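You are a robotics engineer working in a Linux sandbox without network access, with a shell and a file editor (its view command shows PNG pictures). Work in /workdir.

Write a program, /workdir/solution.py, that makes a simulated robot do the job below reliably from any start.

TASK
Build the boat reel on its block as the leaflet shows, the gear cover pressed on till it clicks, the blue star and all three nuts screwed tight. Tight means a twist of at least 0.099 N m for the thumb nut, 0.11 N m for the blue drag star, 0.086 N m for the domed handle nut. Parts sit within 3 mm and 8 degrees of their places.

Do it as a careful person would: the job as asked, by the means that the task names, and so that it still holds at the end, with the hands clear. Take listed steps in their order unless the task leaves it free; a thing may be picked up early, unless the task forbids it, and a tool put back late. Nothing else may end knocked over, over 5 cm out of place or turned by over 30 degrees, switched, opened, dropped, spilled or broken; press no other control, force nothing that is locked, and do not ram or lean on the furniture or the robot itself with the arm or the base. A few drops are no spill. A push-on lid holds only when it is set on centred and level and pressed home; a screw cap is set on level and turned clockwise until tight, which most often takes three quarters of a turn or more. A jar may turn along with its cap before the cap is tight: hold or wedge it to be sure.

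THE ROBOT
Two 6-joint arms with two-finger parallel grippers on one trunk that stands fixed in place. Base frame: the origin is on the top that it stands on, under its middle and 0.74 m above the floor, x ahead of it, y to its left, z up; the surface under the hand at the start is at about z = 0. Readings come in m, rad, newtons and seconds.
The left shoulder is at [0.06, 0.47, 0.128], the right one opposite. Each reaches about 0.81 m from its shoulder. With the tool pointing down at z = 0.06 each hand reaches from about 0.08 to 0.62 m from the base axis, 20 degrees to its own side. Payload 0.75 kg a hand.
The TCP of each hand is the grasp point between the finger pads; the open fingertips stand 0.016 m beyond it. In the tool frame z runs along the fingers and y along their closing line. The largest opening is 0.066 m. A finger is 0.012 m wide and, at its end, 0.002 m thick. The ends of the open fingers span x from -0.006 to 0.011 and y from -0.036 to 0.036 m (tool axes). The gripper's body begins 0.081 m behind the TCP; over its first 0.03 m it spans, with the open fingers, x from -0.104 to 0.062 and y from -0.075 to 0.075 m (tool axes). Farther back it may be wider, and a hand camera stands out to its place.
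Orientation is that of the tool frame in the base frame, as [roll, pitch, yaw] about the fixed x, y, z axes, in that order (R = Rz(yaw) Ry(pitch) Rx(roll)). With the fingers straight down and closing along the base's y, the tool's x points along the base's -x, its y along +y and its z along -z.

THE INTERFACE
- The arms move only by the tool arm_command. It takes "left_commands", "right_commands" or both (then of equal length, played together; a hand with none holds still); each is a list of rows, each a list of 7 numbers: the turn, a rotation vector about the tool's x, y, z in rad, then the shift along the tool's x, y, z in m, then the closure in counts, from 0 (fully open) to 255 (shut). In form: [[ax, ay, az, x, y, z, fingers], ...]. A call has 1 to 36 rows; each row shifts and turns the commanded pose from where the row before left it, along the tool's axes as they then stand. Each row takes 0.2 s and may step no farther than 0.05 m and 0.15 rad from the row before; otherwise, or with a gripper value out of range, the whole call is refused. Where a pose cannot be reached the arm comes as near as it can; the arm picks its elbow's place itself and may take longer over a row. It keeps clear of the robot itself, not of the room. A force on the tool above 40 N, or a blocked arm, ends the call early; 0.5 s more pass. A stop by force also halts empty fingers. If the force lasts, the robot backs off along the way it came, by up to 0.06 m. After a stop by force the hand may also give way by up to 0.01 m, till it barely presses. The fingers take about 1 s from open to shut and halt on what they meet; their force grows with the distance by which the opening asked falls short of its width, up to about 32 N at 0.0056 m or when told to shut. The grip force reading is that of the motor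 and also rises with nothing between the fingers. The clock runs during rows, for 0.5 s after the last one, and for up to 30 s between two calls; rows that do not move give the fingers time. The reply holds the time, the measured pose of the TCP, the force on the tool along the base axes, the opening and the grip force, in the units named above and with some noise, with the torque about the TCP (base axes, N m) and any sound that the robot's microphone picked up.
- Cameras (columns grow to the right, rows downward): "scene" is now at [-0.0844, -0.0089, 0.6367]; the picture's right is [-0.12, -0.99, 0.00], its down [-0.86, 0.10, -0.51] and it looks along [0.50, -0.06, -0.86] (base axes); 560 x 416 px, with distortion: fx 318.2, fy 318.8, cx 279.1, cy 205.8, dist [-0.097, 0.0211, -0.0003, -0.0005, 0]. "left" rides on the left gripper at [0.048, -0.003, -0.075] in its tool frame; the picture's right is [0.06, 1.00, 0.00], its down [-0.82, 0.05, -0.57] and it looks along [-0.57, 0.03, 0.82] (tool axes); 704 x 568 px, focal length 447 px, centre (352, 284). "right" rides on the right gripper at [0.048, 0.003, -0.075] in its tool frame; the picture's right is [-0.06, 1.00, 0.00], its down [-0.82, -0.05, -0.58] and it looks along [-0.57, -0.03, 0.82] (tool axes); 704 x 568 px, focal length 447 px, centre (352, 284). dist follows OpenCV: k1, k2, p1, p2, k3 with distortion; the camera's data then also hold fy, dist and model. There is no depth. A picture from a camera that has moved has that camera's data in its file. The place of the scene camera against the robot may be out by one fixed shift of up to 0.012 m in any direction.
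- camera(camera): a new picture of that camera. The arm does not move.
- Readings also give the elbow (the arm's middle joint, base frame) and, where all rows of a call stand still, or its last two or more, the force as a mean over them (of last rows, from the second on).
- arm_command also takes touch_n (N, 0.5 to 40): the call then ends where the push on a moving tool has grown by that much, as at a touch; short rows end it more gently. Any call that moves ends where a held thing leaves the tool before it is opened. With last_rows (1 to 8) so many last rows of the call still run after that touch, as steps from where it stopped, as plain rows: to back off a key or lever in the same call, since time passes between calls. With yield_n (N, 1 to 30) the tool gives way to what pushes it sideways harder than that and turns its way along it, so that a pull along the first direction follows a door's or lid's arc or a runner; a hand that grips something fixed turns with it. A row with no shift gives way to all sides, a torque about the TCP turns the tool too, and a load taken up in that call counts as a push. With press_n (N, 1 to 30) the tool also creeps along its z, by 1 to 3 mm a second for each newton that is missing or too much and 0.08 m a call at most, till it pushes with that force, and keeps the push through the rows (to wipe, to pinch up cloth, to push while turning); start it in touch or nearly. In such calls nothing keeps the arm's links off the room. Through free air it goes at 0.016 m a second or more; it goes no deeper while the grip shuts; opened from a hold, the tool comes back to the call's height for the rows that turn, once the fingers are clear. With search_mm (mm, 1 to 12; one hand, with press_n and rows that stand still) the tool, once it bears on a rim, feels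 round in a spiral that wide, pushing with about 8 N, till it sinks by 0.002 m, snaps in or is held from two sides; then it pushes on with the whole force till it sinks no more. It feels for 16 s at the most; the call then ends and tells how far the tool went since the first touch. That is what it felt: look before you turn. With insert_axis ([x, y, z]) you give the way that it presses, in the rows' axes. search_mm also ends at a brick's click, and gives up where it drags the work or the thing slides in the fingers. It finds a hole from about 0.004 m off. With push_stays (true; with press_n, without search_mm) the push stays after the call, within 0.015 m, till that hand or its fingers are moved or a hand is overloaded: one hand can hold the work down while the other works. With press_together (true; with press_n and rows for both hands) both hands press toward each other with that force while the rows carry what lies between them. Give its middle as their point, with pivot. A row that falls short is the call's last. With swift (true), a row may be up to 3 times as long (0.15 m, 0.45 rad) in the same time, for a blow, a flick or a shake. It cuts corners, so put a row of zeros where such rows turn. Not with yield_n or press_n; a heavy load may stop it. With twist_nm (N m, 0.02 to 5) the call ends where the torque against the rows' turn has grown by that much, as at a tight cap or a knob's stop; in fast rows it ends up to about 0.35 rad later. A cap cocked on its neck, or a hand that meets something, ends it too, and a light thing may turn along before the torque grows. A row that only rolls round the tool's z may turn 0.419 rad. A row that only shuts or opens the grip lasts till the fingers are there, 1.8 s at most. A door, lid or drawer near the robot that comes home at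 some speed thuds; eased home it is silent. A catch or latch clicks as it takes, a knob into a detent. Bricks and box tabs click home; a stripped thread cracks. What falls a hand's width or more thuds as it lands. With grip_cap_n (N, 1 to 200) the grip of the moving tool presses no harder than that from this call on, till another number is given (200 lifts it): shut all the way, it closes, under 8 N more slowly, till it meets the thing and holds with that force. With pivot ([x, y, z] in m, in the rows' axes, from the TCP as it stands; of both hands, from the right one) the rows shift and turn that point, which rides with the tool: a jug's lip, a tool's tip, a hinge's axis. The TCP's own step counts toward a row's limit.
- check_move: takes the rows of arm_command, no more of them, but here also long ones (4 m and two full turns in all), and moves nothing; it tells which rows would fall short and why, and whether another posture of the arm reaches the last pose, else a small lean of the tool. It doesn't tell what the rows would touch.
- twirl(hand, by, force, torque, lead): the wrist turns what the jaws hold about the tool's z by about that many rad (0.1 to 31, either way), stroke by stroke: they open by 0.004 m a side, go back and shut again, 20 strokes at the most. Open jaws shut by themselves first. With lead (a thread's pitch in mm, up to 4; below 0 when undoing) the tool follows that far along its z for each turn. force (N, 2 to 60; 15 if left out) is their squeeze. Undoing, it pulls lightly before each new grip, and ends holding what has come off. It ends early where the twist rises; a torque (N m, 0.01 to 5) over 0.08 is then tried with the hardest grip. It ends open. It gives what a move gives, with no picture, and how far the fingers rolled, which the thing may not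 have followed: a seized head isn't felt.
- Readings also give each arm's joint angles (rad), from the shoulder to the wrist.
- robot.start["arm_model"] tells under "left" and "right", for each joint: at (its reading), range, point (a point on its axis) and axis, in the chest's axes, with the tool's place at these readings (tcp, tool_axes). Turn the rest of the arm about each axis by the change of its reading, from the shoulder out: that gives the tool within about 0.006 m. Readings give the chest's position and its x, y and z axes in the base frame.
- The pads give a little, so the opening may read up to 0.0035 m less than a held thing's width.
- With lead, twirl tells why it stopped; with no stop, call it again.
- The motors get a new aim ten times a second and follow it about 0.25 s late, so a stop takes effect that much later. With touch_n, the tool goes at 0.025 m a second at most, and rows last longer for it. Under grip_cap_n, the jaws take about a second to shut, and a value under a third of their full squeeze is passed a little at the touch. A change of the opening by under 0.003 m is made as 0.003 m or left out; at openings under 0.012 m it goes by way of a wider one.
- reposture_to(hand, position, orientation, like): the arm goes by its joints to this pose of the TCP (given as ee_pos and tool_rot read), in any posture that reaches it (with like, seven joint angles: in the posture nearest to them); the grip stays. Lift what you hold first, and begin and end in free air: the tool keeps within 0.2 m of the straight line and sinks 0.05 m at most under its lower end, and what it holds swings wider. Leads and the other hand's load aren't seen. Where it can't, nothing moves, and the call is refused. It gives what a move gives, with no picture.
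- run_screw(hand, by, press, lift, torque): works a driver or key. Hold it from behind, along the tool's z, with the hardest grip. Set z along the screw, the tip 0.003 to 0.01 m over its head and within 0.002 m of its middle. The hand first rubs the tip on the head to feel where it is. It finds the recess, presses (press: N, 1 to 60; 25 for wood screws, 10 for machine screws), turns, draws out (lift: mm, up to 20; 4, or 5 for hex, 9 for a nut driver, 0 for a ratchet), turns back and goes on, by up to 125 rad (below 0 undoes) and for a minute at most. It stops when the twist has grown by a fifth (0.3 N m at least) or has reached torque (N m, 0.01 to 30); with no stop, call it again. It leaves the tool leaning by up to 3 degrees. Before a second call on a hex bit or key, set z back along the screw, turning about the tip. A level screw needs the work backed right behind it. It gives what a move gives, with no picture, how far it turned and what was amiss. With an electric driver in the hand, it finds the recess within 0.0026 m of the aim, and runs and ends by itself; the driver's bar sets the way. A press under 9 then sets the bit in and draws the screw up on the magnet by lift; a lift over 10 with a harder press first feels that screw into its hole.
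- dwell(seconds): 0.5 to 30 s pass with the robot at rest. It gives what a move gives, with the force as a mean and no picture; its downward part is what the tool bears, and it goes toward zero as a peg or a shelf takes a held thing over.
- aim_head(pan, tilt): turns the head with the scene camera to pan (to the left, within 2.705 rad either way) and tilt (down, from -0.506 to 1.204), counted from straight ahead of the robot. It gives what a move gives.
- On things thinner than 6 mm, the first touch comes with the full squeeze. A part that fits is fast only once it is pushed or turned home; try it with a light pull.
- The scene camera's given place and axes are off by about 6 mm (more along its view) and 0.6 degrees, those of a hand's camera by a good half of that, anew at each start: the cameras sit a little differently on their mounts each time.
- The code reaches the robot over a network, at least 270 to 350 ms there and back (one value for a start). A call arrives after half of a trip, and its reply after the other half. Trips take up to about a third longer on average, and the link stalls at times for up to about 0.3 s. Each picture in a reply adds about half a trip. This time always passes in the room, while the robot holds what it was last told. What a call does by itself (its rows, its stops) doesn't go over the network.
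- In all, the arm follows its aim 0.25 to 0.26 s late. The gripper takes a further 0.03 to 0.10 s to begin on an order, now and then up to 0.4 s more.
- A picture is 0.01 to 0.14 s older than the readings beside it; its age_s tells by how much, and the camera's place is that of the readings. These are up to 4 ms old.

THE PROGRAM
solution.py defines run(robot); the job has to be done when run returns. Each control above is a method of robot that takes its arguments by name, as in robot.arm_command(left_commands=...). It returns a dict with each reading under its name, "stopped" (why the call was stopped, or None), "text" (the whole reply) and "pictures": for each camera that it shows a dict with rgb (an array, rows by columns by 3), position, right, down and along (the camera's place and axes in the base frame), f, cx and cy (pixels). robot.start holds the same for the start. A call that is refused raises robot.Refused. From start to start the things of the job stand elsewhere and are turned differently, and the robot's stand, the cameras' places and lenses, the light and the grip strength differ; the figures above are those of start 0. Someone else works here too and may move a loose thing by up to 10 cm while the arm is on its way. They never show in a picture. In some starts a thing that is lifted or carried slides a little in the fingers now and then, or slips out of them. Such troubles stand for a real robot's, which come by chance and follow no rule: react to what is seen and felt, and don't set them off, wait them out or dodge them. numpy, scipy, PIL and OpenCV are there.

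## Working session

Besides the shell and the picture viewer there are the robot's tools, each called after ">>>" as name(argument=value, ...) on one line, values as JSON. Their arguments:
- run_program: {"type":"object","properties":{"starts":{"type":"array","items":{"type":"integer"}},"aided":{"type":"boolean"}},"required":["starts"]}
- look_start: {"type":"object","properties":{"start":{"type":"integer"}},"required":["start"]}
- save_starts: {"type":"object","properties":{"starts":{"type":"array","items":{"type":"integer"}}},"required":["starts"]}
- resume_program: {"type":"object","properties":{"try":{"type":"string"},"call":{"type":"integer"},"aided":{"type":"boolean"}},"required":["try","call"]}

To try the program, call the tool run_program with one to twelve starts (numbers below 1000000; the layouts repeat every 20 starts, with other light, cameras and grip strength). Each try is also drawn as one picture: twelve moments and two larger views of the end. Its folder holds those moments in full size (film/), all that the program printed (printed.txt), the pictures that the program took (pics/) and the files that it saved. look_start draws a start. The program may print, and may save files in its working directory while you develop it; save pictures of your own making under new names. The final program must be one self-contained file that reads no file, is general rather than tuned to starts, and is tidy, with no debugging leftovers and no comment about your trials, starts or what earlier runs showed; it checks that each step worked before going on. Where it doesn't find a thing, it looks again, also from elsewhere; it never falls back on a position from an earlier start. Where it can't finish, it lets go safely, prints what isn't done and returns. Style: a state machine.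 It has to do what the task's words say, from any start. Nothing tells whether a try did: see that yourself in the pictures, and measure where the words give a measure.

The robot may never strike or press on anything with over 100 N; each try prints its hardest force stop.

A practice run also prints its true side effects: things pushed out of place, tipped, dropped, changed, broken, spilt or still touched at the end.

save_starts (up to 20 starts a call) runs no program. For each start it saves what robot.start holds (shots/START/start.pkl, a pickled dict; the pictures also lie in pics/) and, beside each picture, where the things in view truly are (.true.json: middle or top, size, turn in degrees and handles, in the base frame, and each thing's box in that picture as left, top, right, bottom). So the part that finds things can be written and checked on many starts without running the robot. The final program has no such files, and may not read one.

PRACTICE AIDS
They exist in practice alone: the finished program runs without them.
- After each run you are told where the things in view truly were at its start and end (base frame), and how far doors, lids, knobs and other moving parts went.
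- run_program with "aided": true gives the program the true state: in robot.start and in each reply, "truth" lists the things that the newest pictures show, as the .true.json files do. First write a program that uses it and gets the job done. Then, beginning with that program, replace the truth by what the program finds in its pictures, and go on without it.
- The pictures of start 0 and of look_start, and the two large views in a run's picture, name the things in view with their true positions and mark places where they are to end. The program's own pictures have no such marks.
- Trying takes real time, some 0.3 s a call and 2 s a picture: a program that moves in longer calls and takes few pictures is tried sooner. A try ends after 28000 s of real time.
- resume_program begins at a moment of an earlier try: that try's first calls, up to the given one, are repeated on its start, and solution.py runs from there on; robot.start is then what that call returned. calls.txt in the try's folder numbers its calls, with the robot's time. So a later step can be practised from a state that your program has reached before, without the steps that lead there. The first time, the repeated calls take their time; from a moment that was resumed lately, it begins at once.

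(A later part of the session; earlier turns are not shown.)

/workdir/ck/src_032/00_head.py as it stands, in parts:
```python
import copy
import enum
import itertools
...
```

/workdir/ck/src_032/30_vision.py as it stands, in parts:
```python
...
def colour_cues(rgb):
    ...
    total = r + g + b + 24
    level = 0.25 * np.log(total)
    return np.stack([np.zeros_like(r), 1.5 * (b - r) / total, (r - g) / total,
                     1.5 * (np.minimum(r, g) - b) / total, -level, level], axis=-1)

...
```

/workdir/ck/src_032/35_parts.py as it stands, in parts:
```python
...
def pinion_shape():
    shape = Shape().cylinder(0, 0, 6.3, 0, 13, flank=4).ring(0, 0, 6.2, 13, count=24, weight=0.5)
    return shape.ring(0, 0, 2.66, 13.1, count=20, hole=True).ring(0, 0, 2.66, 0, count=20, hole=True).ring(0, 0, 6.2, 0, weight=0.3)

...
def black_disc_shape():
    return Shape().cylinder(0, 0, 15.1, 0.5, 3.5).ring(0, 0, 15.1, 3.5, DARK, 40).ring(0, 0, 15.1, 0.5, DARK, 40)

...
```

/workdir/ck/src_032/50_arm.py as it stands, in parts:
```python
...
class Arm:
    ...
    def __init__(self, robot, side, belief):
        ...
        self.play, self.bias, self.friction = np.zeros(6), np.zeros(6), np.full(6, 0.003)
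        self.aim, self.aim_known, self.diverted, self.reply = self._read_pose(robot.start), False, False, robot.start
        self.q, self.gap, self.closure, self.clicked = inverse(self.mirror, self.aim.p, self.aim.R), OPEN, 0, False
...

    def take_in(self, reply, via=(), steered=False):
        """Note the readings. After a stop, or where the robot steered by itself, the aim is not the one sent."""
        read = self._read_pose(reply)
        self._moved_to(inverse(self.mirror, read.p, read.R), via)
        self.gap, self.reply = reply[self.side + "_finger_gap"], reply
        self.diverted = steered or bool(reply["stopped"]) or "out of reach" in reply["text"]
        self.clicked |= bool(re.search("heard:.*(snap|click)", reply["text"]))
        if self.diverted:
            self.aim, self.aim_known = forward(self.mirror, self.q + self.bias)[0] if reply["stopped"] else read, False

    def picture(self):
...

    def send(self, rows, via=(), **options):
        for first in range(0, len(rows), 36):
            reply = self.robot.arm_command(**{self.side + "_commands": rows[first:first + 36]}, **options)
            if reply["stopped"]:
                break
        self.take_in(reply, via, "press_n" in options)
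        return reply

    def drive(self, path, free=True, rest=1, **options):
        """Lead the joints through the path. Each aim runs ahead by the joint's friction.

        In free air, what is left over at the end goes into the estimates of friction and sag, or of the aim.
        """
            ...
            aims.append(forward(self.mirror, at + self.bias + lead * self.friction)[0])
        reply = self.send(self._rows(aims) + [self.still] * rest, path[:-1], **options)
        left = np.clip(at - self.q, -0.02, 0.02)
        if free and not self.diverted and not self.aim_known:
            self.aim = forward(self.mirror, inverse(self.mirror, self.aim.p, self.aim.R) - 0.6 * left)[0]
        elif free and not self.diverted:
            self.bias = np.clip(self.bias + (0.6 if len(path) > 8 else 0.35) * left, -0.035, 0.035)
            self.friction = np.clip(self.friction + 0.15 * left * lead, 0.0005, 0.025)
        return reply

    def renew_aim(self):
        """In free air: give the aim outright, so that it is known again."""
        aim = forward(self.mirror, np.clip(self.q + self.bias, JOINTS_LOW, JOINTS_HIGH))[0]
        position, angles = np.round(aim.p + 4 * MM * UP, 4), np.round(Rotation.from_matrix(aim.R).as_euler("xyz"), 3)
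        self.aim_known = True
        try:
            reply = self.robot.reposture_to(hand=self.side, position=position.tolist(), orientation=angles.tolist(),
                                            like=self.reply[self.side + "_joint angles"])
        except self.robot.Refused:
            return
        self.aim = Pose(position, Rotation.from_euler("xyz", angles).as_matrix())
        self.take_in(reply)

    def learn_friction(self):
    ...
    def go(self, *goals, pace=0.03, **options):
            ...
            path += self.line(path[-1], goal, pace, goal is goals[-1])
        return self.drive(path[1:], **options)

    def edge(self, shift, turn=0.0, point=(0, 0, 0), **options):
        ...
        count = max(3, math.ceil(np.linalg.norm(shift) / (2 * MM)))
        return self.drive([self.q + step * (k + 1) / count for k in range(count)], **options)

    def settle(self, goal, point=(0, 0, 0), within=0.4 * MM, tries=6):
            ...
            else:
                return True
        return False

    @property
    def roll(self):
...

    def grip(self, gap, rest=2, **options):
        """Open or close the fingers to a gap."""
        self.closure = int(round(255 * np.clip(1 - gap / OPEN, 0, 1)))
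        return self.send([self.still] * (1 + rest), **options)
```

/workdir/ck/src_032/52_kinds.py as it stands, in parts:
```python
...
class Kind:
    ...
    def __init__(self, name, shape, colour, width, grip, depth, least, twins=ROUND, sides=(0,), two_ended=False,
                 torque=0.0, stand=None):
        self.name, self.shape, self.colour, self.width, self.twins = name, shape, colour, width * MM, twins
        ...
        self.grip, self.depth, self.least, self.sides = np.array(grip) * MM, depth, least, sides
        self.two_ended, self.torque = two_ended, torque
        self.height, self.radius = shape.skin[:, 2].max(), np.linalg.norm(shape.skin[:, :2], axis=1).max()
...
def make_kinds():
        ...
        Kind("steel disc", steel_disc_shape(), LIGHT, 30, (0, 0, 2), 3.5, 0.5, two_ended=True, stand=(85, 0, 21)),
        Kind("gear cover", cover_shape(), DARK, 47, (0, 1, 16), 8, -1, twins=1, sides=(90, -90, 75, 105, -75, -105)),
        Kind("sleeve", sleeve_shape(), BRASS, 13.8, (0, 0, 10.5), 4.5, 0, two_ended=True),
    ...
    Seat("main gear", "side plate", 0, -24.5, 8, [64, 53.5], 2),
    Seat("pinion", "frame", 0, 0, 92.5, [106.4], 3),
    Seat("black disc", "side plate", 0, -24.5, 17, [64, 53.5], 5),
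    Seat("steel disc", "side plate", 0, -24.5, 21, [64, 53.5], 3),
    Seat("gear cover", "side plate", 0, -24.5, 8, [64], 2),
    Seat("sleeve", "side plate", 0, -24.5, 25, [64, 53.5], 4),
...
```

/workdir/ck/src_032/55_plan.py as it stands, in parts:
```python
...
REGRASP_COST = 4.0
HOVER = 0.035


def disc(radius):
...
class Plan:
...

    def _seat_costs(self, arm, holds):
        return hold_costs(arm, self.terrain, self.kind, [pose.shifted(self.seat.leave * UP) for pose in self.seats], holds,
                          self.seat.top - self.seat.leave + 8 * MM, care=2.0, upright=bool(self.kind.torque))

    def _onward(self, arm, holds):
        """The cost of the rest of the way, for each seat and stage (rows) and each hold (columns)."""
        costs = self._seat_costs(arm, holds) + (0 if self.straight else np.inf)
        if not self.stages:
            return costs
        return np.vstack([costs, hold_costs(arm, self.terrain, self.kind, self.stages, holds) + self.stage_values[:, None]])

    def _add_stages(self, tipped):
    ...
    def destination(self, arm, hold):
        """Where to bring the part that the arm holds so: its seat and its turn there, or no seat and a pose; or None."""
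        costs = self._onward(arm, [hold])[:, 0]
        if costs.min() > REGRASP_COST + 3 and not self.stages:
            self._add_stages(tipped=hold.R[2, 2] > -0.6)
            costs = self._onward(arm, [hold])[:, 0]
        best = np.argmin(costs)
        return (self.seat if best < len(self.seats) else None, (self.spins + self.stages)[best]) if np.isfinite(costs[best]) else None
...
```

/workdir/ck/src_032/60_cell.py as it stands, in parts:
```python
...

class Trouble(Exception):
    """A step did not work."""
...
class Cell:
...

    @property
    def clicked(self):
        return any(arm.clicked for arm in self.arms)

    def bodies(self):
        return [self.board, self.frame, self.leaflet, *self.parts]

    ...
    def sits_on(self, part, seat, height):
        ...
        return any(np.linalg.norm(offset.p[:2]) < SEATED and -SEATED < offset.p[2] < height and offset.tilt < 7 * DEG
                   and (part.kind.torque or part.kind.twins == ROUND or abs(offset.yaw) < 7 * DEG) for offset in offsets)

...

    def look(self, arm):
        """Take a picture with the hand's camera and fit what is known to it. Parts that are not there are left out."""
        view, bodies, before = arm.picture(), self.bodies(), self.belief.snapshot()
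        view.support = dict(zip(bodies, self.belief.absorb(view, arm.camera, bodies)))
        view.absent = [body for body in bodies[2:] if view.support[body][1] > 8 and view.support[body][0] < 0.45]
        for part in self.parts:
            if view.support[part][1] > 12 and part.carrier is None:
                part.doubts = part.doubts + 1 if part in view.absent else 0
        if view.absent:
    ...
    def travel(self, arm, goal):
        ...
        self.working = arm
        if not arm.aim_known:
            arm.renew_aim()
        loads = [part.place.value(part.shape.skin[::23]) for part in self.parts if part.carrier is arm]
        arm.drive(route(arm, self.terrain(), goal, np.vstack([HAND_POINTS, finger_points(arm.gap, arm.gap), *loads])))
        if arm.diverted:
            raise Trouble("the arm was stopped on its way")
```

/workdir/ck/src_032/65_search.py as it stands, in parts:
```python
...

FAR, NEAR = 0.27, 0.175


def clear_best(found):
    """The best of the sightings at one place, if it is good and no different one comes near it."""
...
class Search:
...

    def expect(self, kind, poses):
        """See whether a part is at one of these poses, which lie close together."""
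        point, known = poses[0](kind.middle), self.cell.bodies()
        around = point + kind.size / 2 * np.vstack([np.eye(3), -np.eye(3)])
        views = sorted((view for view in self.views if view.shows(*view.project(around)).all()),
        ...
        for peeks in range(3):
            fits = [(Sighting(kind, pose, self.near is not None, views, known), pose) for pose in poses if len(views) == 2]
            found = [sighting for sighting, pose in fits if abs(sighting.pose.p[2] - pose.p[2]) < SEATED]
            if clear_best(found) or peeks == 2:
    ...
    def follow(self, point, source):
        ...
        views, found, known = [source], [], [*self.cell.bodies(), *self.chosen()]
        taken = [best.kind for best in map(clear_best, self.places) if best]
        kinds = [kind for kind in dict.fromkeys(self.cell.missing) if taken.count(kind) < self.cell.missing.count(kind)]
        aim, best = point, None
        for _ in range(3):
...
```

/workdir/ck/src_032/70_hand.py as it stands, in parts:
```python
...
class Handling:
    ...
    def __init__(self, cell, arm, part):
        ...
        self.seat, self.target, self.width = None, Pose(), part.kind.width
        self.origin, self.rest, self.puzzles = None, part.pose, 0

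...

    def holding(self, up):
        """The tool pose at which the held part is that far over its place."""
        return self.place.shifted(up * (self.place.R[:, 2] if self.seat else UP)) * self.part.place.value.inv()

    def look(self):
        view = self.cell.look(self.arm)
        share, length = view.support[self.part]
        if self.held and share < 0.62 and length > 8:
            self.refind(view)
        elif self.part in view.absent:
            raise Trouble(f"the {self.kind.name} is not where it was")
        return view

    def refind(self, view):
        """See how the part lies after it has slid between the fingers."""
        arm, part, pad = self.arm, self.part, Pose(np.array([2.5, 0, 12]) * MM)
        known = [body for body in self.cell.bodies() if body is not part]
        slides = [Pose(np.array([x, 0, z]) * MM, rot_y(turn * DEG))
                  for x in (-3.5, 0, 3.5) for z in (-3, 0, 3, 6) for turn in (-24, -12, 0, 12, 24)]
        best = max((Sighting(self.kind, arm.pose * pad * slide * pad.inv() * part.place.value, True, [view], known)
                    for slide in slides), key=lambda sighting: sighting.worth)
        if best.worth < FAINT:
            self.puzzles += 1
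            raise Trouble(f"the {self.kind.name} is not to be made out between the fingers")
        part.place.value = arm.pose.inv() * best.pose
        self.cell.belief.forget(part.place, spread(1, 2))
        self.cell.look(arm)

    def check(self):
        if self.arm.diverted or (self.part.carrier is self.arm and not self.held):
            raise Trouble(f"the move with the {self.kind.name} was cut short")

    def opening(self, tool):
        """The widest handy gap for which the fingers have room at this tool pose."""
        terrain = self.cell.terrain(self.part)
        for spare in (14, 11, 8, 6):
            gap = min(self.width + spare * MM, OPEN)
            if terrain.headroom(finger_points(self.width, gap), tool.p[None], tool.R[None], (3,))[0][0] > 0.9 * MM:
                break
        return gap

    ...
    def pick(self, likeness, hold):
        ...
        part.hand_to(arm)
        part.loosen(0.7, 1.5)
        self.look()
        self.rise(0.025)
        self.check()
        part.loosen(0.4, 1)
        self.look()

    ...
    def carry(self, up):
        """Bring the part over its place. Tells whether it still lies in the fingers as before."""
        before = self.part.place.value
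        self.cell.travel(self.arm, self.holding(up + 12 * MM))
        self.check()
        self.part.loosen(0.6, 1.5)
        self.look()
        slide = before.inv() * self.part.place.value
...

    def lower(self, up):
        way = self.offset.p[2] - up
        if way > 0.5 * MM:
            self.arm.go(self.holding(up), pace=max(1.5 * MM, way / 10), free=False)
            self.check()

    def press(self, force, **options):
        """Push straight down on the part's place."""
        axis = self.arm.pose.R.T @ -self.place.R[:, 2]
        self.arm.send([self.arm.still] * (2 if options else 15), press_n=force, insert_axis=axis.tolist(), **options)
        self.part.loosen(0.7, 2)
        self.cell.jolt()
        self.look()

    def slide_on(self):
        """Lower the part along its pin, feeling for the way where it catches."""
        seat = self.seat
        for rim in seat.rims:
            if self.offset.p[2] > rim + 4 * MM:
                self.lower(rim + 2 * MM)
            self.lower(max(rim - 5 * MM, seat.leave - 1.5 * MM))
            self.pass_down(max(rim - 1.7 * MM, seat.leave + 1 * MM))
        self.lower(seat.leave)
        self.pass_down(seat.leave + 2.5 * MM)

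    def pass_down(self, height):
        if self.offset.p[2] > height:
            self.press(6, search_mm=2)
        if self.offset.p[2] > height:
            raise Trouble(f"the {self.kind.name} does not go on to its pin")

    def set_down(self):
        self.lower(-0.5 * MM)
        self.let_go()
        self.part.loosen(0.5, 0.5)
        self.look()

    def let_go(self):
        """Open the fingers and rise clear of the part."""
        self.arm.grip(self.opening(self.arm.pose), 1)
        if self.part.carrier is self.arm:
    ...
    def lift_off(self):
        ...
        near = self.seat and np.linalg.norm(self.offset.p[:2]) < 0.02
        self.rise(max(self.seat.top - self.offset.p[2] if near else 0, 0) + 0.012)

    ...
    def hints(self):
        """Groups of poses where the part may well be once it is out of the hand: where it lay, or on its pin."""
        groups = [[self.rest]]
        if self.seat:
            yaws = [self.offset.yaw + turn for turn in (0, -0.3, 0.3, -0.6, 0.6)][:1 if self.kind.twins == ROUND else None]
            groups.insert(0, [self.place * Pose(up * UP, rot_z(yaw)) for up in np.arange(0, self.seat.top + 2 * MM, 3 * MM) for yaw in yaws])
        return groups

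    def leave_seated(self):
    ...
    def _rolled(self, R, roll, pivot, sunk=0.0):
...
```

```bash
cd /workdir; python - <<'E'
import re
def sub(f,a,b):
    s=open(f).read(); assert s.count(a)==1,(f,a,s.count(a)); open(f,'w').write(s.replace(a,b))
sub('src/30_vision.py','''    level = 0.25 * np.log(total)
    return np.stack([np.zeros_like(r), 1.5 * (b - r) / total, (r - g) / total,
                     1.5 * (np.minimum(r, g) - b) / total, -level, level], axis=-1)''','''    return np.stack([np.zeros_like(r), 1.5 * (b - r) / total, (r - g) / total, 1.5 * (np.minimum(r, g) - b) / total,
                     -0.25 * np.log(rgb.max(axis=-1) + 8), 0.25 * np.log(total)], axis=-1)''')
sub('src/35_parts.py','shape.ring(0, 0, 2.66, 13.1, count=20, hole=True).ring(0, 0, 2.66, 0, count=20, hole=True)','shape.ring(0, 0, 2.8, 13.1, count=20, hole=True).ring(0, 0, 2.8, 0, count=20, hole=True)')
sub('src/35_parts.py','''    return Shape().cylinder(0, 0, 15.1, 0.5, 3.5).ring(0, 0, 15.1, 3.5, DARK, 40).ring(0, 0, 15.1, 0.5, DARK, 40)''','''    shape = Shape().cylinder(0, 0, 15.1, 0.5, 3.5).ring(0, 0, 4.25, 3.5, DARK, 20, hole=True, weight=0.5)
    return shape.ring(0, 0, 15.1, 3.5, DARK, 40).ring(0, 0, 15.1, 0.5, DARK, 40)''')
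E
cd dev; for s in 21 23 24 27 30 12 26; do echo "$s old: $(awk '/^PICK black disc/{f=1} /^PICK steel/{f=0} f' ../runs/032_start$s/log.txt | grep -oE 'sup [0-9.]+' | head -9| cut -c5- | tr '\n' ' ')";  echo "$s new: $(python seg.py $s "CHOOSE black disc" "CHOOSE steel" "Handling.refind=lambda s,v:None" 2>&1 | grep -oE 'sup [0-9.]+' | head -9| cut -c5- | tr '\n' ' ')"; done
```

```text
21 old: 0.77 0.77 0.75 0.73 0.72 0.66 0.66 0.66 0.85 
21 new: 0.70 0.69 0.67 0.63 0.71 0.67 0.64 0.66 0.10 
23 old: 0.96 0.97 0.96 0.97 0.98 0.56 0.54 0.68 0.65 
23 new: 0.84 0.84 0.82 0.81 0.93 0.78 0.81 0.89 0.83 
24 old: 0.72 0.72 0.70 0.71 0.75 0.68 0.68 0.68 0.68 
24 new: 0.66 0.66 0.64 0.64 0.72 0.65 0.65 0.64 0.65 
27 old: 0.93 0.95 0.90 0.95 0.97 0.67 0.66 0.69 0.61 
27 new: 0.83 0.81 0.77 0.74 0.93 0.90 0.92 0.92 0.08 
30 old: 0.87 0.82 0.78 0.70 0.72 0.57 0.69 0.66 0.61 
30 new: 0.79 0.74 0.70 0.65 0.71 0.63 0.62 0.66 0.70 
12 old: 0.96 0.94 0.88 0.94 0.95 0.53 0.48 0.46 0.44 
12 new: 0.85 0.81 0.75 0.77 0.94 0.78 0.77 0.83 0.83 
26 old: 0.89 0.84 0.80 0.75 0.76 0.58 0.65 0.72 0.74 
26 new: 0.78 0.73 0.69 0.64 0.73 0.71 0.71 0.76 0.76 
```

```bash
cd /workdir/dev; for v in "" ".ring(0, 0, 4.25, 3.5, ANY, 20, hole=True, weight=0.3)"; do echo "variant $v"; for s in 21 23 24 30 12; do echo "$s new: $(python seg.py $s "CHOOSE black disc" "CHOOSE steel" "Handling.refind=lambda s,v:None
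def black_disc_shape(): return Shape().cylinder(0, 0, 15.1, 0.5, 3.5).ring(0, 0, 15.1, 3.5, DARK, 40).ring(0, 0, 15.1, 0.5, DARK, 40)$v" 2>&1 | grep -oE 'sup [0-9.]+' | head -9| cut -c5- | tr '\n' ' ')"; done; done; cd ..; n=$(awk '/^PICK black disc/{f=1} f' runs/032_start24/log.txt | grep -oE "look [0-9]+" | head -7 | cut -c6- | sed -n '1p;3p;7p' | tr '\n' ' '); python tools/L.py 032_start24 $n
```

```text
variant 
21 new: 0.78 0.77 0.75 0.72 0.73 0.70 0.69 0.70 0.85 
23 new: 0.97 0.97 0.96 0.97 0.98 0.83 0.85 0.91 0.86 
24 new: 0.72 0.73 0.70 0.72 0.77 0.68 0.68 0.68 0.68 
30 new: 0.87 0.82 0.78 0.70 0.72 0.72 0.71 0.68 0.74 
12 new: 0.96 0.94 0.88 0.94 0.95 0.85 0.83 0.89 0.90 
variant .ring(0, 0, 4.25, 3.5, ANY, 20, hole=True, weight=0.3)
21 new: 0.79 0.77 0.75 0.70 0.70 0.67 0.67 0.68 0.86 
23 new: 0.96 0.95 0.94 0.94 0.95 0.84 0.84 0.90 0.85 
24 new: 0.73 0.72 0.70 0.72 0.76 0.70 0.70 0.69 0.70 
30 new: 0.87 0.82 0.78 0.73 0.73 0.70 0.69 0.68 0.73 
12 new: 0.95 0.93 0.87 0.90 0.95 0.83 0.81 0.86 0.86 
```

View /workdir/pics/m.png

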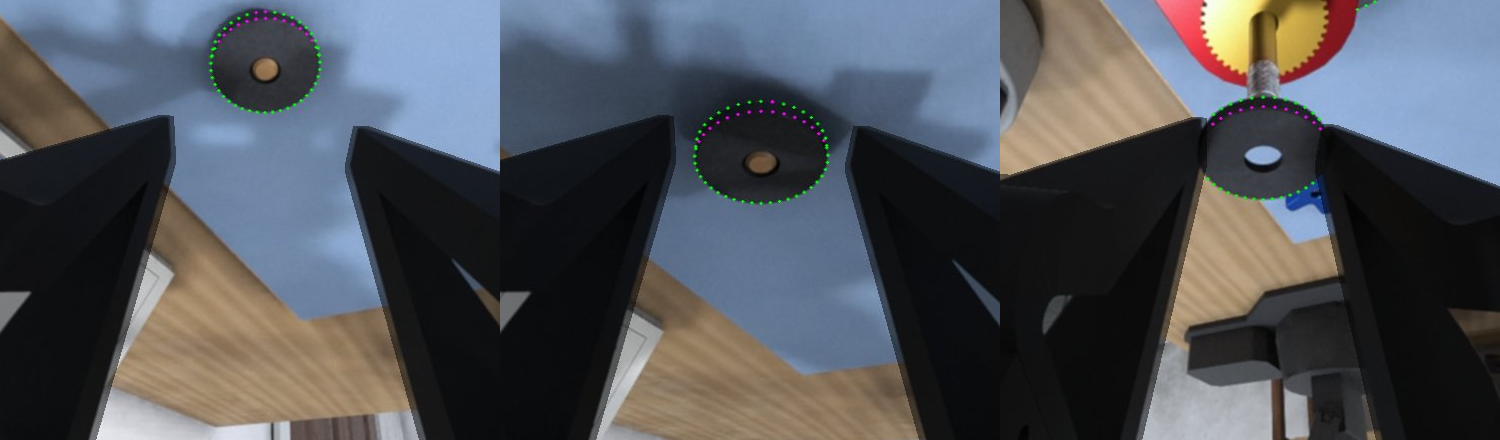

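```bash
cd /workdir; cat > tools/ed.py <<'E'
def sub(f,a,b):
    f='/workdir/src/'+f if not f.startswith(('/','dev')) else f
    s=open(f).read(); assert s.count(a)==1,(f,a,s.count(a)); open(f,'w').write(s.replace(a,b))
E
python - <<'E'
import sys; sys.path.insert(0,'tools'); from ed import sub
sub('35_parts.py','ring(0, 0, 4.25, 3.5, DARK, 20, hole=True, weight=0.5)','ring(0, 0, 4.25, 3.5, count=20, hole=True, weight=0.3)')
# ---- arm: the aim is always known
A='50_arm.py'
sub(A,'self.aim, self.aim_known, self.diverted, self.reply = self._read_pose(robot.start), False, False, robot.start','self.aim, self.stopped, self.reply = self._read_pose(robot.start), None, robot.start')
sub(A,'''    def take_in(self, reply, via=(), steered=False):
        """Note the readings. After a stop, or where the robot steered by itself, the aim is not the one sent."""
''','''    def take_in(self, reply, via=()):
''')
sub(A,'''        self.diverted = steered or bool(reply["stopped"]) or "out of reach" in reply["text"]
''','')
sub(A,'''        if self.diverted:
            self.aim, self.aim_known = forward(self.mirror, self.q + self.bias)[0] if reply["stopped"] else read, False
''','')
sub(A,'''    def send(self, rows, via=(), **options):
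        for first in range(0, len(rows), 36):
            reply = self.robot.arm_command(**{self.side + "_commands": rows[first:first + 36]}, **options)
            if reply["stopped"]:
                break
        self.take_in(reply, via, "press_n" in options)
        return reply
''','''    def send(self, rows, via=(), **options):
        """Play the rows. After a stop, or where the robot has steered by itself, the aim is not the one sent."""
        for first in range(0, len(rows), 36):
            reply = self.robot.arm_command(**{self.side + "_commands": rows[first:first + 36]}, **options)
            self.stopped = reply["stopped"] or ("out of reach" if "out of reach" in reply["text"] else None)
            if self.stopped:
                break
        self.take_in(reply, via)
        if self.stopped or "press_n" in options:
            self.renew_aim()
''')
sub(A,'''In free air, what is left over at the end goes into the estimates of friction and sag, or of the aim.''','''In free air, what is left over at the end goes into the estimates of friction and sag.''')
sub(A,'''        reply = self.send(self._rows(aims) + [self.still] * rest, path[:-1], **options)
        left = np.clip(at - self.q, -0.02, 0.02)
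        if free and not self.diverted and not self.aim_known:
            self.aim = forward(self.mirror, inverse(self.mirror, self.aim.p, self.aim.R) - 0.6 * left)[0]
        elif free and not self.diverted:
''','''        self.send(self._rows(aims) + [self.still] * rest, path[:-1], **options)
        if free and not self.stopped:
            left = np.clip(at - self.q, -0.02, 0.02)
''')
sub(A,'''0.0005, 0.025)
        return reply
''','''0.0005, 0.025)
''')
sub(A,'''        """In free air: give the aim outright, so that it is known again."""
        aim = forward(self.mirror, np.clip(self.q + self.bias, JOINTS_LOW, JOINTS_HIGH))[0]
        position, angles = np.round(aim.p + 4 * MM * UP, 4), np.round(Rotation.from_matrix(aim.R).as_euler("xyz"), 3)
        self.aim_known = True
        try:
            reply = self.robot.reposture_to(hand=self.side, position=position.tolist(), orientation=angles.tolist(),
                                            like=self.reply[self.side + "_joint angles"])
        except self.robot.Refused:
            return
        self.aim = Pose(position, Rotation.from_euler("xyz", angles).as_matrix())
        self.take_in(reply)
''','''        """Aim at where the tool is, so that it stops pushing and its aim is known again."""
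        aim = forward(self.mirror, np.clip(self.q + self.bias, JOINTS_LOW, JOINTS_HIGH))[0]
        position, angles = np.round(aim.p, 4), np.round(Rotation.from_matrix(aim.R).as_euler("xyz"), 3)
        self.aim = Pose(position, Rotation.from_euler("xyz", angles).as_matrix())
        with contextlib.suppress(self.robot.Refused):
            self.take_in(self.robot.reposture_to(hand=self.side, position=position.tolist(), orientation=angles.tolist(),
                                                 like=self.reply[self.side + "_joint angles"]))
''')
sub(A,'        return self.drive(path[1:], **options)','        self.drive(path[1:], **options)')
sub(A,'        return self.drive([self.q + step * (k + 1) / count','        self.drive([self.q + step * (k + 1) / count')
sub(A,'        return self.send([self.still] * (1 + rest), **options)','        self.send([self.still] * (1 + rest))')
sub(A,'def grip(self, gap, rest=2, **options):','def grip(self, gap, rest=2):')
sub(A,'''            else:
                return True
        return False
''','''            else:
                break
''')
sub('00_head.py','import copy\n','import contextlib\nimport copy\n')
C='60_cell.py'
sub(C,'''        if not arm.aim_known:
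            arm.renew_aim()
''','')
sub(C,'if arm.diverted:','if arm.stopped:')
E
grep -n "diverted\|aim_known" src/*.py dev/x3.py dev/t_fake.py; cat dev/t_fake.py; grep -h "out of reach" runs/032*/log.txt | head; cat > /tmp/oor.py <<'E'
import sys,glob; sys.path.insert(0,'/workdir/dev'); import harness
for d in glob.glob('/workdir/runs/032*'):
  for k,(n,kw,r) in enumerate(harness.records(d+'/rec.pkl')):
    if 'out of reach' in r.get('text',''): s='left' if 'left_commands' in kw else 'right'; print(d[-2:],k,len(kw[s+'_commands']),[l for l in r['text'].split('\n') if 'out of reach' in l],r[s+'_joint angles'])
E
python /tmp/oor.py | cut -c1-400
```

```text
src/70_hand.py:64:        if self.arm.diverted or (self.part.carrier is self.arm and not self.held):
"""Smoke test of the job's logic with an ideal robot and no pictures."""
from t_plan import *; import lib
os.makedirs('/workdir/ck/rp',exist_ok=True); os.chdir('/workdir/ck/rp')
rng=np.random.default_rng(int(sys.argv[2])); P_TROUBLE=float(sys.argv[3])
class Fake:
    start=R0.start
    class Refused(Exception): pass
    def __init__(s): s.t=0; s.pose={k:Pose(s.start[k+'_ee_pos'],Rotation.from_euler('xyz',s.start[k+'_tool_rot']).as_matrix()) for k in('left','right')}; s.gap=dict(left=.066,right=.066); s.turned=0; s.lost=False; s.calls=0
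    def reply(s,stopped=None,text=''):
        r=dict(s.start,t=s.t,stopped=stopped,text=text); s.calls+=1
        for k,p in s.pose.items(): r[k+'_ee_pos']=p.p; r[k+'_tool_rot']=Rotation.from_matrix(p.R).as_euler('xyz'); r[k+'_finger_gap']=s.gap[k]
        return r
    def reposture_to(s,hand,position,orientation,like): s.pose[hand]=Pose(position,Rotation.from_euler('xyz',orientation).as_matrix()); s.t+=1; return s.reply()
    def arm_command(s,left_commands=None,right_commands=None,twist_nm=None,press_n=None,**kw):
        k='left' if left_commands else 'right'; rows=left_commands or right_commands; assert len(rows)<=36; s.t+=.9; h=job.hand
        for r in rows:
            assert np.linalg.norm(r[:3])<=(.15 if any(r[:2]+r[3:6]) else .419) and np.linalg.norm(r[3:6])<=.05,r
            s.pose[k]=s.pose[k]*Pose(r[3:6],rot(r[:3])); s.t+=.2
            if r[6]<255: s.lost=False
            s.gap[k]=.066*(1-r[6]/255) if r[6]<255 else 0 if s.lost else h.width-.001
            if twist_nm:
                s.turned+=r[2]
                if s.turned>36: return s.reply('the torque grew')
        if h and h.part.carrier in job.cell.arms and not s.lost and rng.random()<P_TROUBLE: s.lost=True; return s.reply('the held thing left the tool')
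        return s.reply(text='heard: snap' if press_n and press_n>25 else '')
class V: pass
def look(cell,arm):
    v=V(); v.support={b:(.9,30) for b in cell.bodies()}; v.absent=[]; robot.t+=.6; return v
Cell.look=look
LOST=[]; _lose=Cell.lose
def lose(cell,p): _lose(cell,p); LOST.append((p.kind,job.lastrest))
Cell.lose=lose
def search(j):
    for k,pose in LOST: j.cell.parts.append(Part(j.cell.belief,k,pose,spread(1,1))); j.cell.missing.remove(k)
    LOST.clear(); return State.CHOOSE
Job.search=search; Job.set_up=lambda j:State.CHOOSE
_m=Job.mounted
def mounted(j,p): print(p.kind.name,'t=%.0f calls %d'%(robot.t,robot.calls)); robot.turned=0; return _m(j,p)
Job.mounted=mounted
_p=Job.pick
def pick(j): j.lastrest=j.hand.part.pose; return _p(j)
Job.pick=pick
robot=Fake(); job=Job(robot); job.cell=make(int(sys.argv[1]),1); job.cell.robot=robot
for a in job.cell.arms: a.robot=robot; a.friction[:]=0.0005
job.cell.working=job.cell.arms[0]
job.run(); print(time.process_time())
  pick : t=782 gap 30.0 Mz -0.18 Fz -5 part [-119.9  302.9   15.4] tilt 179.0 yaw 178.8 tip [-120.9  300.3   43.1] lean 50 roll 2.77  left hand out of reach, approached as far as the arm can: row 2 (row 2: the arm would meet the robot's body; short by 0.003 m and 0.035 rad)
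30 533 2 ["right hand out of reach, approached as far as the arm can: row 1 (row 1: the arm can't take that pose from this posture; short by 0.0 m and 0.052 rad)"] [1.295, 0.318, 0.0, 1.595, 0.148, 0.822, 2.8]
23 293 8 ["left hand out of reach, approached as far as the arm can: row 2 (row 2: the arm would meet the robot's body; short by 0.003 m and 0.035 rad)"] [0.44, -0.031, 0.0, 2.569, 0.677, 1.269, -2.768]
```

```bash
cd /workdir; python - <<'E'
import sys; sys.path.insert(0,'tools'); from ed import sub
K='52_kinds.py'
sub(K,'Seat("pinion", "frame", 0, 0, 92.5, [106.4], 3)','Seat("pinion", "frame", 0, 0, 92.5, [106.4, 101.5], 3)')
sub(K,'Seat("gear cover", "side plate", 0, -24.5, 8, [64], 2)','Seat("gear cover", "side plate", 0, -24.5, 8, [64, 14], 2)')
P='55_plan.py'
sub(P,'HOVER = 0.035\n','HOVER = 0.035\nSLACK = 2.5 * MM\n')
sub(P,'''    def _seat_costs(self, arm, holds):
        return hold_costs(arm, self.terrain, self.kind, [pose.shifted(self.seat.leave * UP) for pose in self.seats], holds,
                          self.seat.top - self.seat.leave + 8 * MM, care=2.0, upright=bool(self.kind.torque))

    def _onward(self, arm, holds):
        """The cost of the rest of the way, for each seat and stage (rows) and each hold (columns)."""
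        costs = self._seat_costs(arm, holds) + (0 if self.straight else np.inf)
        if not self.stages:
            return costs
        return np.vstack([costs, hold_costs(arm, self.terrain, self.kind, self.stages, holds) + self.stage_values[:, None]])
''','''    def _seat_costs(self, arm, holds, higher=0.0):
        leave = self.seat.leave + (0 if self.kind.torque else higher)
        return hold_costs(arm, self.terrain, self.kind, [pose.shifted(leave * UP) for pose in self.seats], holds,
                          self.seat.top - leave + 8 * MM, care=2.0, upright=bool(self.kind.torque))

    def _onward(self, arm, holds, higher=0.0):
        """The cost of the rest of the way, for each seat and stage (rows) and each hold (columns), letting go that much higher."""
        costs = self._seat_costs(arm, holds, higher) + (0 if self.straight else np.inf)
        if not self.stages:
            return costs
        stages = [pose.shifted(higher * UP) for pose in self.stages]
        return np.vstack([costs, hold_costs(arm, self.terrain, self.kind, stages, holds) + self.stage_values[:, None]])
''')
sub(P,'''        costs = self._onward(arm, [hold])[:, 0]
        if costs.min() > REGRASP_COST + 3 and not self.stages:
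            self._add_stages(tipped=hold.R[2, 2] > -0.6)
            costs = self._onward(arm, [hold])[:, 0]
''','''        def onward():
            return np.minimum(self._onward(arm, [hold]), self._onward(arm, [hold], SLACK) + 2)[:, 0]

        costs = onward()
        if costs.min() > REGRASP_COST + 3 and not self.stages:
            self._add_stages(tipped=hold.R[2, 2] > -0.6)
            costs = onward()
''')
C='60_cell.py'
sub(C,'abs(offset.yaw) < 7 * DEG)','abs(offset.yaw) < 5 * DEG)')
sub(C,'''        view.absent = [body for body in bodies[2:] if view.support[body][1] > 8 and view.support[body][0] < 0.45]
        for part in self.parts:
            if view.support[part][1] > 12 and part.carrier is None:
''','''        if view.support[self.frame][1] > 50 and view.support[self.frame][0] < 0.5:
            self.belief.restore(before)
            self.find_frame(view, arm)
            before = self.belief.snapshot()
            view.support = dict(zip(bodies, self.belief.absorb(view, arm.camera, bodies)))
        view.absent = [body for body in bodies[2:] if view.support[body][1] > 8 and view.support[body][0] < 0.45]
        for part in self.parts:
            if view.support[part][1] > 16 and part.carrier is None and np.linalg.norm(part.pose.p - view.pose.p) < FAR:
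''')
sub(C,'''    def look(self, arm):
''','''    def find_frame(self, view, arm):
        """See whether the picture shows the frame pushed out of its place."""
        before, reel = self.belief.snapshot(), [self.frame] + [part for part in self.parts if part.seat]
        for shift, turn in ((4, 2.5), (12, 8)):
            self.belief.loosen(self.frame.place, spread(shift, 0, 0, turn))
            if self.belief.lock_on(view, arm.camera, reel, self.parts)[0][0] > 0.65:
                return
            self.belief.restore(before)

    def look(self, arm):
''')
sub(C,'class Trouble(Exception):','FAR, NEAR = 0.27, 0.175\n\n\nclass Trouble(Exception):')
S='65_search.py'
sub(S,'FAR, NEAR = 0.27, 0.175\n\n\n','')
sub(S,'''    def expect(self, kind, poses):
        """See whether a part is at one of these poses, which lie close together."""
        point, known = poses[0](kind.middle), self.cell.bodies()
''','''    def lacks(self, kind):
        """Whether a part of this kind is missing and not clearly sighted yet."""
        return self.cell.missing.count(kind) > [best.kind for best in map(clear_best, self.places) if best].count(kind)

    def expect(self, kind, host, places):
        """See whether a part is at one of these places on the host, which lie close together."""
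        point, known = (host.pose * places[0])(kind.middle), self.cell.bodies()
''')
sub(S,'''            fits = [(Sighting(kind, pose, self.near is not None, views, known), pose) for pose in poses if len(views) == 2]
''','''            poses = [host.pose * place for place in places if len(views) == 2]
            fits = [(Sighting(kind, pose, self.near is not None, views, known), pose) for pose in poses]
''')
sub(S,'''        taken = [best.kind for best in map(clear_best, self.places) if best]
        kinds = [kind for kind in dict.fromkeys(self.cell.missing) if taken.count(kind) < self.cell.missing.count(kind)]
''','''        kinds = [kind for kind in dict.fromkeys(self.cell.missing) if self.lacks(kind)]
''')
J='80_job.py'
sub(J,'''        self.cell, self.hints = cell, [(kind, [kind.stand]) for kind in cell.missing if kind.stand]
''','''        self.cell = cell
''')
sub(J,'''        for thorough in (False, True):
            search = Search(self.cell, self.lost_at, thorough)
            for view in self.views:
                search.study(view)
            for kind, poses in self.hints:
                if kind in self.cell.missing:
                    search.expect(kind, poses)
            search.run()
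            self.views = []
            if not self.cell.missing or (self.awkward is not None and self.loose(self.todo[0])):
                break
        self.hints, self.lost_at = [], None
''','''        cell = self.cell
        for thorough in (False, True):
            search = Search(cell, self.lost_at, thorough)
            for view in self.views:
                search.study(view)
            for kind, host, places in self.hints + [(kind, cell.board, [kind.stand]) for kind in cell.missing if kind.stand]:
                if search.lacks(kind):
                    search.expect(kind, host, places)
            search.run()
            self.views = []
            if not cell.missing or (self.awkward is not None and self.loose(self.todo[0])):
                break
        self.hints = [hint for hint in self.hints if hint[0] in cell.missing]
''')
sub(J,'''            self.lost_at = gone[0].pose.p
            cell.lose(gone[0])
            return State.SEARCH
        if not self.loose(seat):
            raise''','''            return self.give_up(gone[0], [(cell.board, [gone[0].pose])])
        if not self.loose(seat):
            self.troubles += 2
            raise''')
sub(J,'''    def plan_for(self, parts''','''    def give_up(self, part, hints):
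        """Forget where the part is. The search will try the hints first."""
        self.lost_at = part.pose(part.kind.middle)
        self.hints += [(part.kind, host, places) for host, places in hints
                       if np.linalg.norm((host.pose(places[0].p) - part.pose.p)[:2]) < 0.04]
        self.cell.lose(part)
        return State.SEARCH

    def plan_for(self, parts''')
sub(J,'''        hand.centre(hand.seat.top + 2 * MM)
        hand.slide_on()
''','''        hand.slide_on()
''')
sub(J,'''        self.hand, self.lost_at = None, part.pose(part.kind.middle)
        if hand.origin and part.carrier is None and np.linalg.norm(arm.pose.p - hand.origin.p) < 0.01:
            self.shun.append((arm, hand.origin.R))
        self.hints = [(part.kind, poses) for poses in hand.hints() if np.linalg.norm((poses[0].p - part.pose.p)[:2]) < 0.04]
        cell.lose(part)
        hand.withdraw()
        return State.SEARCH
''','''        if hand.origin and part.carrier is None and np.linalg.norm(arm.pose.p - hand.origin.p) < 0.01:
            self.shun.append((arm, hand.origin.R))
        self.hand, state = None, self.give_up(part, hand.hints())
        hand.withdraw()
        return state
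''')
sub(J,'return State.SCREW if hand.kind.torque else State.PRESS if hand.kind.name == "gear cover" else State.CHECK','return State.SCREW if hand.kind.torque else State.PRESS if hand.kind.snaps else State.CHECK')
sub(J,'cell, fastened = self.cell, part.kind.torque or part.kind.name == "gear cover"','cell, fastened = self.cell, part.kind.torque or part.kind.snaps')
sub(K,'torque=0.0, stand=None):','torque=0.0, snaps=False, stand=None):')
sub(K,'self.two_ended, self.torque = two_ended, torque','self.two_ended, self.torque, self.snaps = two_ended, torque, snaps')
sub(K,'sides=(90, -90, 75, 105, -75, -105)),','sides=(90, -90, 75, 105, -75, -105),\n             snaps=True),')

H='70_hand.py'
sub(H,'self.origin, self.rest, self.puzzles = None, part.pose, 0','self.origin, self.rest, self.steady, self.puzzles = None, part.pose, None, 0')
sub(H,'''    @property
    def held(self):''','''    @property
    def height(self):
        return self.offset.p[2] if self.seat else self.part.pose.p[2] - self.place.p[2]

    @property
    def held(self):''')
s=open('src/'+H).read(); a=s.index('    def holding(self, up):'); b=s.index('    def check(self):')
s=s[:a]+'''    def holding(self, up):
        """The tool pose at which the held part is that far over its place. On the pin, the tool keeps a steady orientation."""
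        place = self.place.shifted(up * (self.place.R[:, 2] if self.seat else UP))
        if self.steady is None:
            return place * self.part.place.value.inv()
        return Pose(place.p - self.steady @ self.part.place.value.p, self.steady)

    def lowest(self, up):
        """The least height, from up on, at which the fingers that hold the part stay clear of all else."""
        tool = self.holding(up)
        room = self.cell.terrain(self.part).headroom(self.kind.fingers, tool.p[None], tool.R[None], (1,))[0][0]
        return up + np.clip(1 * MM - room, 0, SLACK)

    def look(self):
        view = self.cell.look(self.arm)
        share, length = view.support[self.part]
        may_slide = self.held or (self.part.carrier is self.cell.frame and self.kind.twins != ROUND)
        if may_slide and share < 0.62 and length > 8:
            self.refind(view)
        elif self.part in view.absent:
            raise Trouble(f"the {self.kind.name} is not where it was")

    def slides(self):
        """Poses that the part may have slid to: between the fingers, or round its pin."""
        if not self.held:
            return [self.part.pose * Pose(R=rot_z(spin * DEG)) for spin in range(-36, 37, 6)]
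        pad = self.arm.pose * Pose(np.array([2.5, 0, 12]) * MM)
        ways = [*itertools.product((-3.5, 0, 3.5), (-3, 0, 3, 6), range(-24, 25, 12)),
                *((0, 0, side * turn) for side in (1, -1) for turn in (36, 48, 60))]
        return [pad * Pose(np.array([x, 0, z]) * MM, rot_y(turn * DEG) @ rot_z(spin * DEG)) * pad.inv() * self.part.pose
                for x, z, turn in ways for spin in ((0,) if self.kind.twins == ROUND else (0, -7, 7))]

    def refind(self, view):
        """The part fits the picture poorly: see whether it has slid to where it fits clearly better."""
        part, known = self.part, [body for body in self.cell.bodies() if body is not self.part]
        fits = [Sighting(self.kind, pose, k > 0, [view], known) for k, pose in enumerate([part.pose] + self.slides())]
        best = max(fits, key=lambda fit: fit.worth - 0.08 * fit.tipped)
        if best.worth > FAINT and (best.tipped or part in view.absent):
            part.place.value = part.carrier.pose.inv() * best.pose
            self.cell.belief.forget(part.place, spread(1, 2))
            self.cell.look(self.arm)
        elif view.support[part][0] < 0.38:
            self.puzzles += 1
            raise Trouble(f"the {self.kind.name} is not to be made out")

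'''+s[b:]
a=s.index('    def lower(self, up):'); b=s.index('    def let_go(self):')
s=s[:a]+'''    def lower(self, up):
        """Lower the part to about that height, a short way at a time, as long as it follows."""
        count = math.ceil(max(self.height - up - 3 * MM, 0) / (15 * MM))
        for step in np.linspace(self.height, up, count + 1)[1:]:
            self.arm.go(self.holding(step), pace=2.5 * MM, free=False)
            self.check()
            if self.height > step + 6 * MM:
                break

    def ease_down(self, up):
        """Lower the part by its last few millimetres, as straight as the arm can."""
        point = self.part.place.value.p
        if 0.5 * MM < self.height - up < 12 * MM:
            self.arm.edge(self.holding(up)(point) - self.arm.pose(point), point=point, free=False)
            self.check()

    def press(self, force, **options):
        """Push straight down on the part's place."""
        axis = self.arm.pose.R.T @ -self.place.R[:, 2]
        self.arm.send([self.arm.still] * (2 if options else 15), press_n=force, insert_axis=axis.tolist(), **options)
        self.part.loosen(0.7, 2)
        self.cell.jolt()
        self.look()

    def slide_on(self):
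        """Lower the part along its pin. It is centred over each rim, and feels for the way where it catches there."""
        seat = self.seat
        self.centre(seat.top + 2 * MM)
        self.steady, leave = self.holding(0).R, self.lowest(seat.leave)
        for rim in seat.rims:
            if self.height > rim + 5 * MM:
                self.lower(rim + 3 * MM)
                self.centre(rim + 2 * MM)
            self.ease_down(max(rim - 5 * MM, leave - 1.5 * MM))
            self.pass_down(max(rim - 1.7 * MM, leave + 1 * MM))
        self.lower(leave + 2 * MM)
        self.ease_down(leave - 1 * MM * bool(self.kind.torque))
        if self.kind.torque:
            self.pass_down(leave + 2.5 * MM)

    def pass_down(self, height):
        """See to it that the part is below that height, and upright."""
        if self.height > height:
            self.press(6, search_mm=2)
        if self.height > height or self.offset.tilt > 7 * DEG:
            raise Trouble(f"the {self.kind.name} does not go on to its pin")

    def set_down(self):
        """Stand or lay the part on the board, and see where it has come to rest."""
        part, middle = self.part, self.kind.middle
        self.ease_down(self.lowest(-1 * MM))
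        self.let_go()
        R = turn_between(part.pose.R @ self.target.R[2], UP) @ part.pose.R
        part.place.value = Pose(np.r_[part.pose(middle)[:2], self.target(middle)[2]] - R @ middle, R)
        self.cell.belief.forget(part.place, spread(1.2, 1, 0.4, 3))
        self.look()

'''+s[b:]
open('src/'+H,'w').write(s)
sub(H,'if self.arm.diverted or','if self.arm.stopped or')
sub(H,'''        before = self.part.place.value
        self.cell.travel''','''        before, self.steady = self.part.place.value, None
        self.cell.travel''')
sub(H,'''        part.loosen(0.7, 1.5)
        self.look()
        self.rise(0.025)
        self.check()
        part.loosen(0.4, 1)
''','''        part.loosen(0.7, 1.5, 0.4)
        self.look()
        self.rise(0.025)
        self.check()
        part.loosen(0.4, 1, 0.3)
''')
sub(H,'self.part.loosen(0.6, 1.5)\n','self.part.loosen(0.6, 1.5, 0.4)\n')
sub(H,'self.rise(max(self.seat.top - self.offset.p[2] if near else 0, 0) + 0.012)','self.rise(max(self.seat.top - self.height if near else 0, 0) + 0.012)')
sub(H,'''        """Groups of poses where the part may well be once it is out of the hand: where it lay, or on its pin."""
        groups = [[self.rest]]
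        if self.seat:
            yaws = [self.offset.yaw + turn for turn in (0, -0.3, 0.3, -0.6, 0.6)][:1 if self.kind.twins == ROUND else None]
            groups.insert(0, [self.place * Pose(up * UP, rot_z(yaw)) for up in np.arange(0, self.seat.top + 2 * MM, 3 * MM) for yaw in yaws])
        return groups
''','''        """Hosts and places on them where the part may well be once it is out of the hand: on its pin, or where it lay."""
        hints = [(self.cell.board, [self.rest])]
        if self.seat:
            seat, heights = self.cell.frame.pose.inv() * self.place, np.arange(0, self.seat.top + 2 * MM, 3 * MM)
            yaws = [self.offset.yaw + turn for turn in (0, -0.3, 0.3, -0.6, 0.6)][:1 if self.kind.twins == ROUND else None]
            hints.insert(0, (self.cell.frame, [seat * Pose(up * UP, rot_z(yaw)) for up in heights for yaw in yaws]))
        return hints
''')
sub(H,'max(self.offset.p[2] - sunk, 0)','max(self.height - sunk, 0)')
sub(H,'max(self.offset.p[2], 0))','max(self.height, 0))')
sub(H,'''        if "torque" not in (arm.reply["stopped"] or "torque"):''','''        if arm.stopped and "torque" not in arm.stopped:''')
sub(H,'return bool(arm.reply["stopped"])','return bool(arm.stopped)')
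sub(H,'arm.settle(self._rolled(R, arm.roll, centred), centred, 1.5 * MM, 1)','arm.settle(self._rolled(R, arm.roll, centred).shifted(3 * MM * UP), centred, 1 * MM, 2)')
sub(H,'''            pivot[0] = 2.5 * MM if stops else 0.5 * MM
            self._regrip(R, arm.roll if stops and arm.roll < 1.2 else FIRST_ROLL, pivot)
''','''            if not (stops and kind.twins != ROUND and self.height < 1.7 * MM and arm.roll < LAST_ROLL - SHORT_STROKE):
                pivot[0] = 2.5 * MM if stops else 0.5 * MM
                self._regrip(R, arm.roll if stops and arm.roll < 1.2 else FIRST_ROLL, pivot)
''')
sub(H,'''        """Turn the nut down its thread in long strokes, make sure of the stop with a fresh grip, then tighten it twice."""''','''        """Turn the nut down its thread in long strokes, make sure of the stop, then tighten it twice.

        Each stroke has a fresh grip, except on a star that is down: that can no longer turn to meet the fingers.
        """''')
X='dev/x3.py'
sub(X,"arm=h.arm; r=arm.reply; s=arm.side","arm=h.arm; r=getattr(arm,'last',arm.reply); s=arm.side")
sub(X,"(r['stopped'] or '')[:70]","(arm.stopped or '')[:70]")
sub(X,"str(h.arm.reply['stopped'])","str(h.arm.stopped)")
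sub(X,"'lower','press',","'lower','ease_down','press',")
sub(X,"def hnote(h,tag):",'''_ti=Arm.take_in
def take_in(a,reply,*v):
    if v: a.last={k:x for k,x in reply.items() if k!='pictures'}
    _ti(a,reply,*v)
Arm.take_in=take_in
_ff=Cell.find_frame
def find_frame(c,view,arm):
    b=c.frame.pose; _ff(c,view,arm); print('    FIND_FRAME %.2f/%d'%view.support[c.frame],(c.frame.pose.minus(b)*([1e3]*3+[1/DEG]*3)).round(1))
Cell.find_frame=find_frame
def hnote(h,tag):''')
sub(X,"    for a in j.cell.arms: a.robot=robot\n","    for a in j.cell.arms: a.robot=robot; a.stopped=None\n    j.hints=[h if len(h)==3 else (h[0],j.cell.board,h[1]) for h in j.hints]\n")
sub(X,"for k,v in s.__dict__.items() if k!='set_up'}","for k,v in s.__dict__.items() if k!='set_up'}") 
E
sed -i "s/self.lost_at, thorough)/self.lost_at, thorough)/" src/80_job.py; cd dev; python t_fake.py 0 0 0 | tail -16; python t_fake.py 4 1 0.02 | tail -30
```

```text
spool t=55 calls 18
side plate t=102 calls 34
thumb nut t=299 calls 111
thumb nut t=497 calls 187
main gear t=546 calls 205
pinion t=596 calls 220
black disc t=653 calls 238
steel disc t=708 calls 256
gear cover t=795 calls 286
sleeve t=840 calls 302
drag star t=1046 calls 378
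crank t=1085 calls 391
domed nut t=1286 calls 468
The reel is built.
5.199316934
spool t=99 calls 30
side plate t=142 calls 45
thumb nut t=345 calls 121
thumb nut t=666 calls 239
main gear t=717 calls 258
pinion t=765 calls 274
black disc t=813 calls 291
steel disc t=869 calls 309
PICK: the move with the gear cover was cut short
gear cover t=980 calls 349
sleeve t=1034 calls 366
drag star t=1239 calls 438
crank t=1280 calls 451
domed nut t=1482 calls 532
The reel is built.
7.035047438
```

```bash
cd /workdir; for s in 20 28; do echo == $s; grep -nE "^(SEARCH|RECOVER)|frame 0\.[0-4][0-9]/([5-9][0-9]|[0-9]{3})" runs/032_start$s/log.txt | cut -c1-150 | awk '/frame/{c++} c>0 && n++<12'; done
```

```text
== 20
276:    look 114 peek l: arm [ 0.1 -0.1 -0.2]  frame 0.42/53 ABSENT ['leaflet 0.13/53']
286:    look 124 peek r: arm [0.4 0.3 0.3]  frame 0.21/145 ABSENT ['side plate 0.12/68', 'thumb nut 0.23/31']
287:    look 125 peek r: arm [-0.3 -0.1 -0.3]  frame 0.21/143 ABSENT ['side plate 0.10/39', 'spool 0.29/24']
294:    look 129 peek l: arm [-0.1  0.  -0.8]  frame 0.41/64 ABSENT ['side plate 0.37/30']
299:    look 133 peek l: arm [0.  0.4 0.3]  frame 0.29/166 ABSENT ['side plate 0.24/90', 'thumb nut 0.44/29']
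302:    look 136 peek l: arm [0.3 0.1 0.4]  frame 0.27/140 ABSENT ['side plate 0.23/84', 'thumb nut 0.26/30', 'thumb nut 0.44/33']
305:    look 139 peek r: arm [ 0.1  0.1 -0.1]  frame 0.31/149 ABSENT ['side plate 0.22/84', 'thumb nut 0.22/28', 'thumb nut 0.37/24']
307:    look 141 peek r: arm [0.1 0.1 0.5]  frame 0.24/155 ABSENT ['side plate 0.23/94', 'thumb nut 0.35/30', 'spool 0.39/17']
310:    look 144 peek r: arm [0.  0.  0.7]  frame 0.35/143 ABSENT ['side plate 0.23/100', 'thumb nut 0.45/32', 'spool 0.35/10']
311:    look 145 peek r: arm [-0.1  0.   0. ]  frame 0.23/132 ABSENT ['side plate 0.10/44', 'spool 0.26/29']
313:    look 146 peek r: arm [-0.2  0.1  0.1]  frame 0.18/158 ABSENT ['side plate 0.11/47', 'thumb nut 0.34/59', 'spool 0.23/24']
315:    look 147 peek r: arm [-0.2 -0.1  0.1]  frame 0.22/112 ABSENT ['side plate 0.18/29', 'thumb nut 0.34/59', 'spool 0.22/23']
== 28
182:    look 82 peek r: arm [-0.1 -0.2 -0.6]  frame 0.49/80 
196:    look 89 pick r: arm [-0.1  0.3  0.2] held thumb_nut [-0.   0.1 -0.  -0.2  0.   0.1] sup 0.89/32 frame 0.37/53 
207:SEARCH thumb nut t=826 call 316 cpu 68 real 878
235:RECOVER thumb nut right t=888 call 344 cpu 74 real 945 | None
236:SEARCH thumb nut t=892 call 345 cpu 74 real 948
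259:    look 114 set_down r: arm [-0.1  0.2 -0. ] free thumb_nut [ 0.1  0.   0.3 -0.5 -0.5  0. ] sup 0.88/60 frame 0.43/67 
262:SEARCH thumb nut t=952 call 373 cpu 81 real 1019
395:RECOVER black disc left t=1428 call 578 cpu 107 real 1719 | None
396:SEARCH black disc t=1431 call 579 cpu 107 real 1721
547:RECOVER drag star right t=1938 call 805 cpu 131 real 2399 | stopped in row 9 (right hand): the held thing left the tool; the commanded pose is now
548:SEARCH drag star t=1943 call 807 cpu 131 real 2404
549:    look 227 peek r: arm [ 0.2 -0.4  0. ]  frame 0.16/159 ABSENT ['side plate 0.11/78', 'sleeve 0.33/24', 'gear cover 0.27/98', 'thumb nut 0.37/31
```

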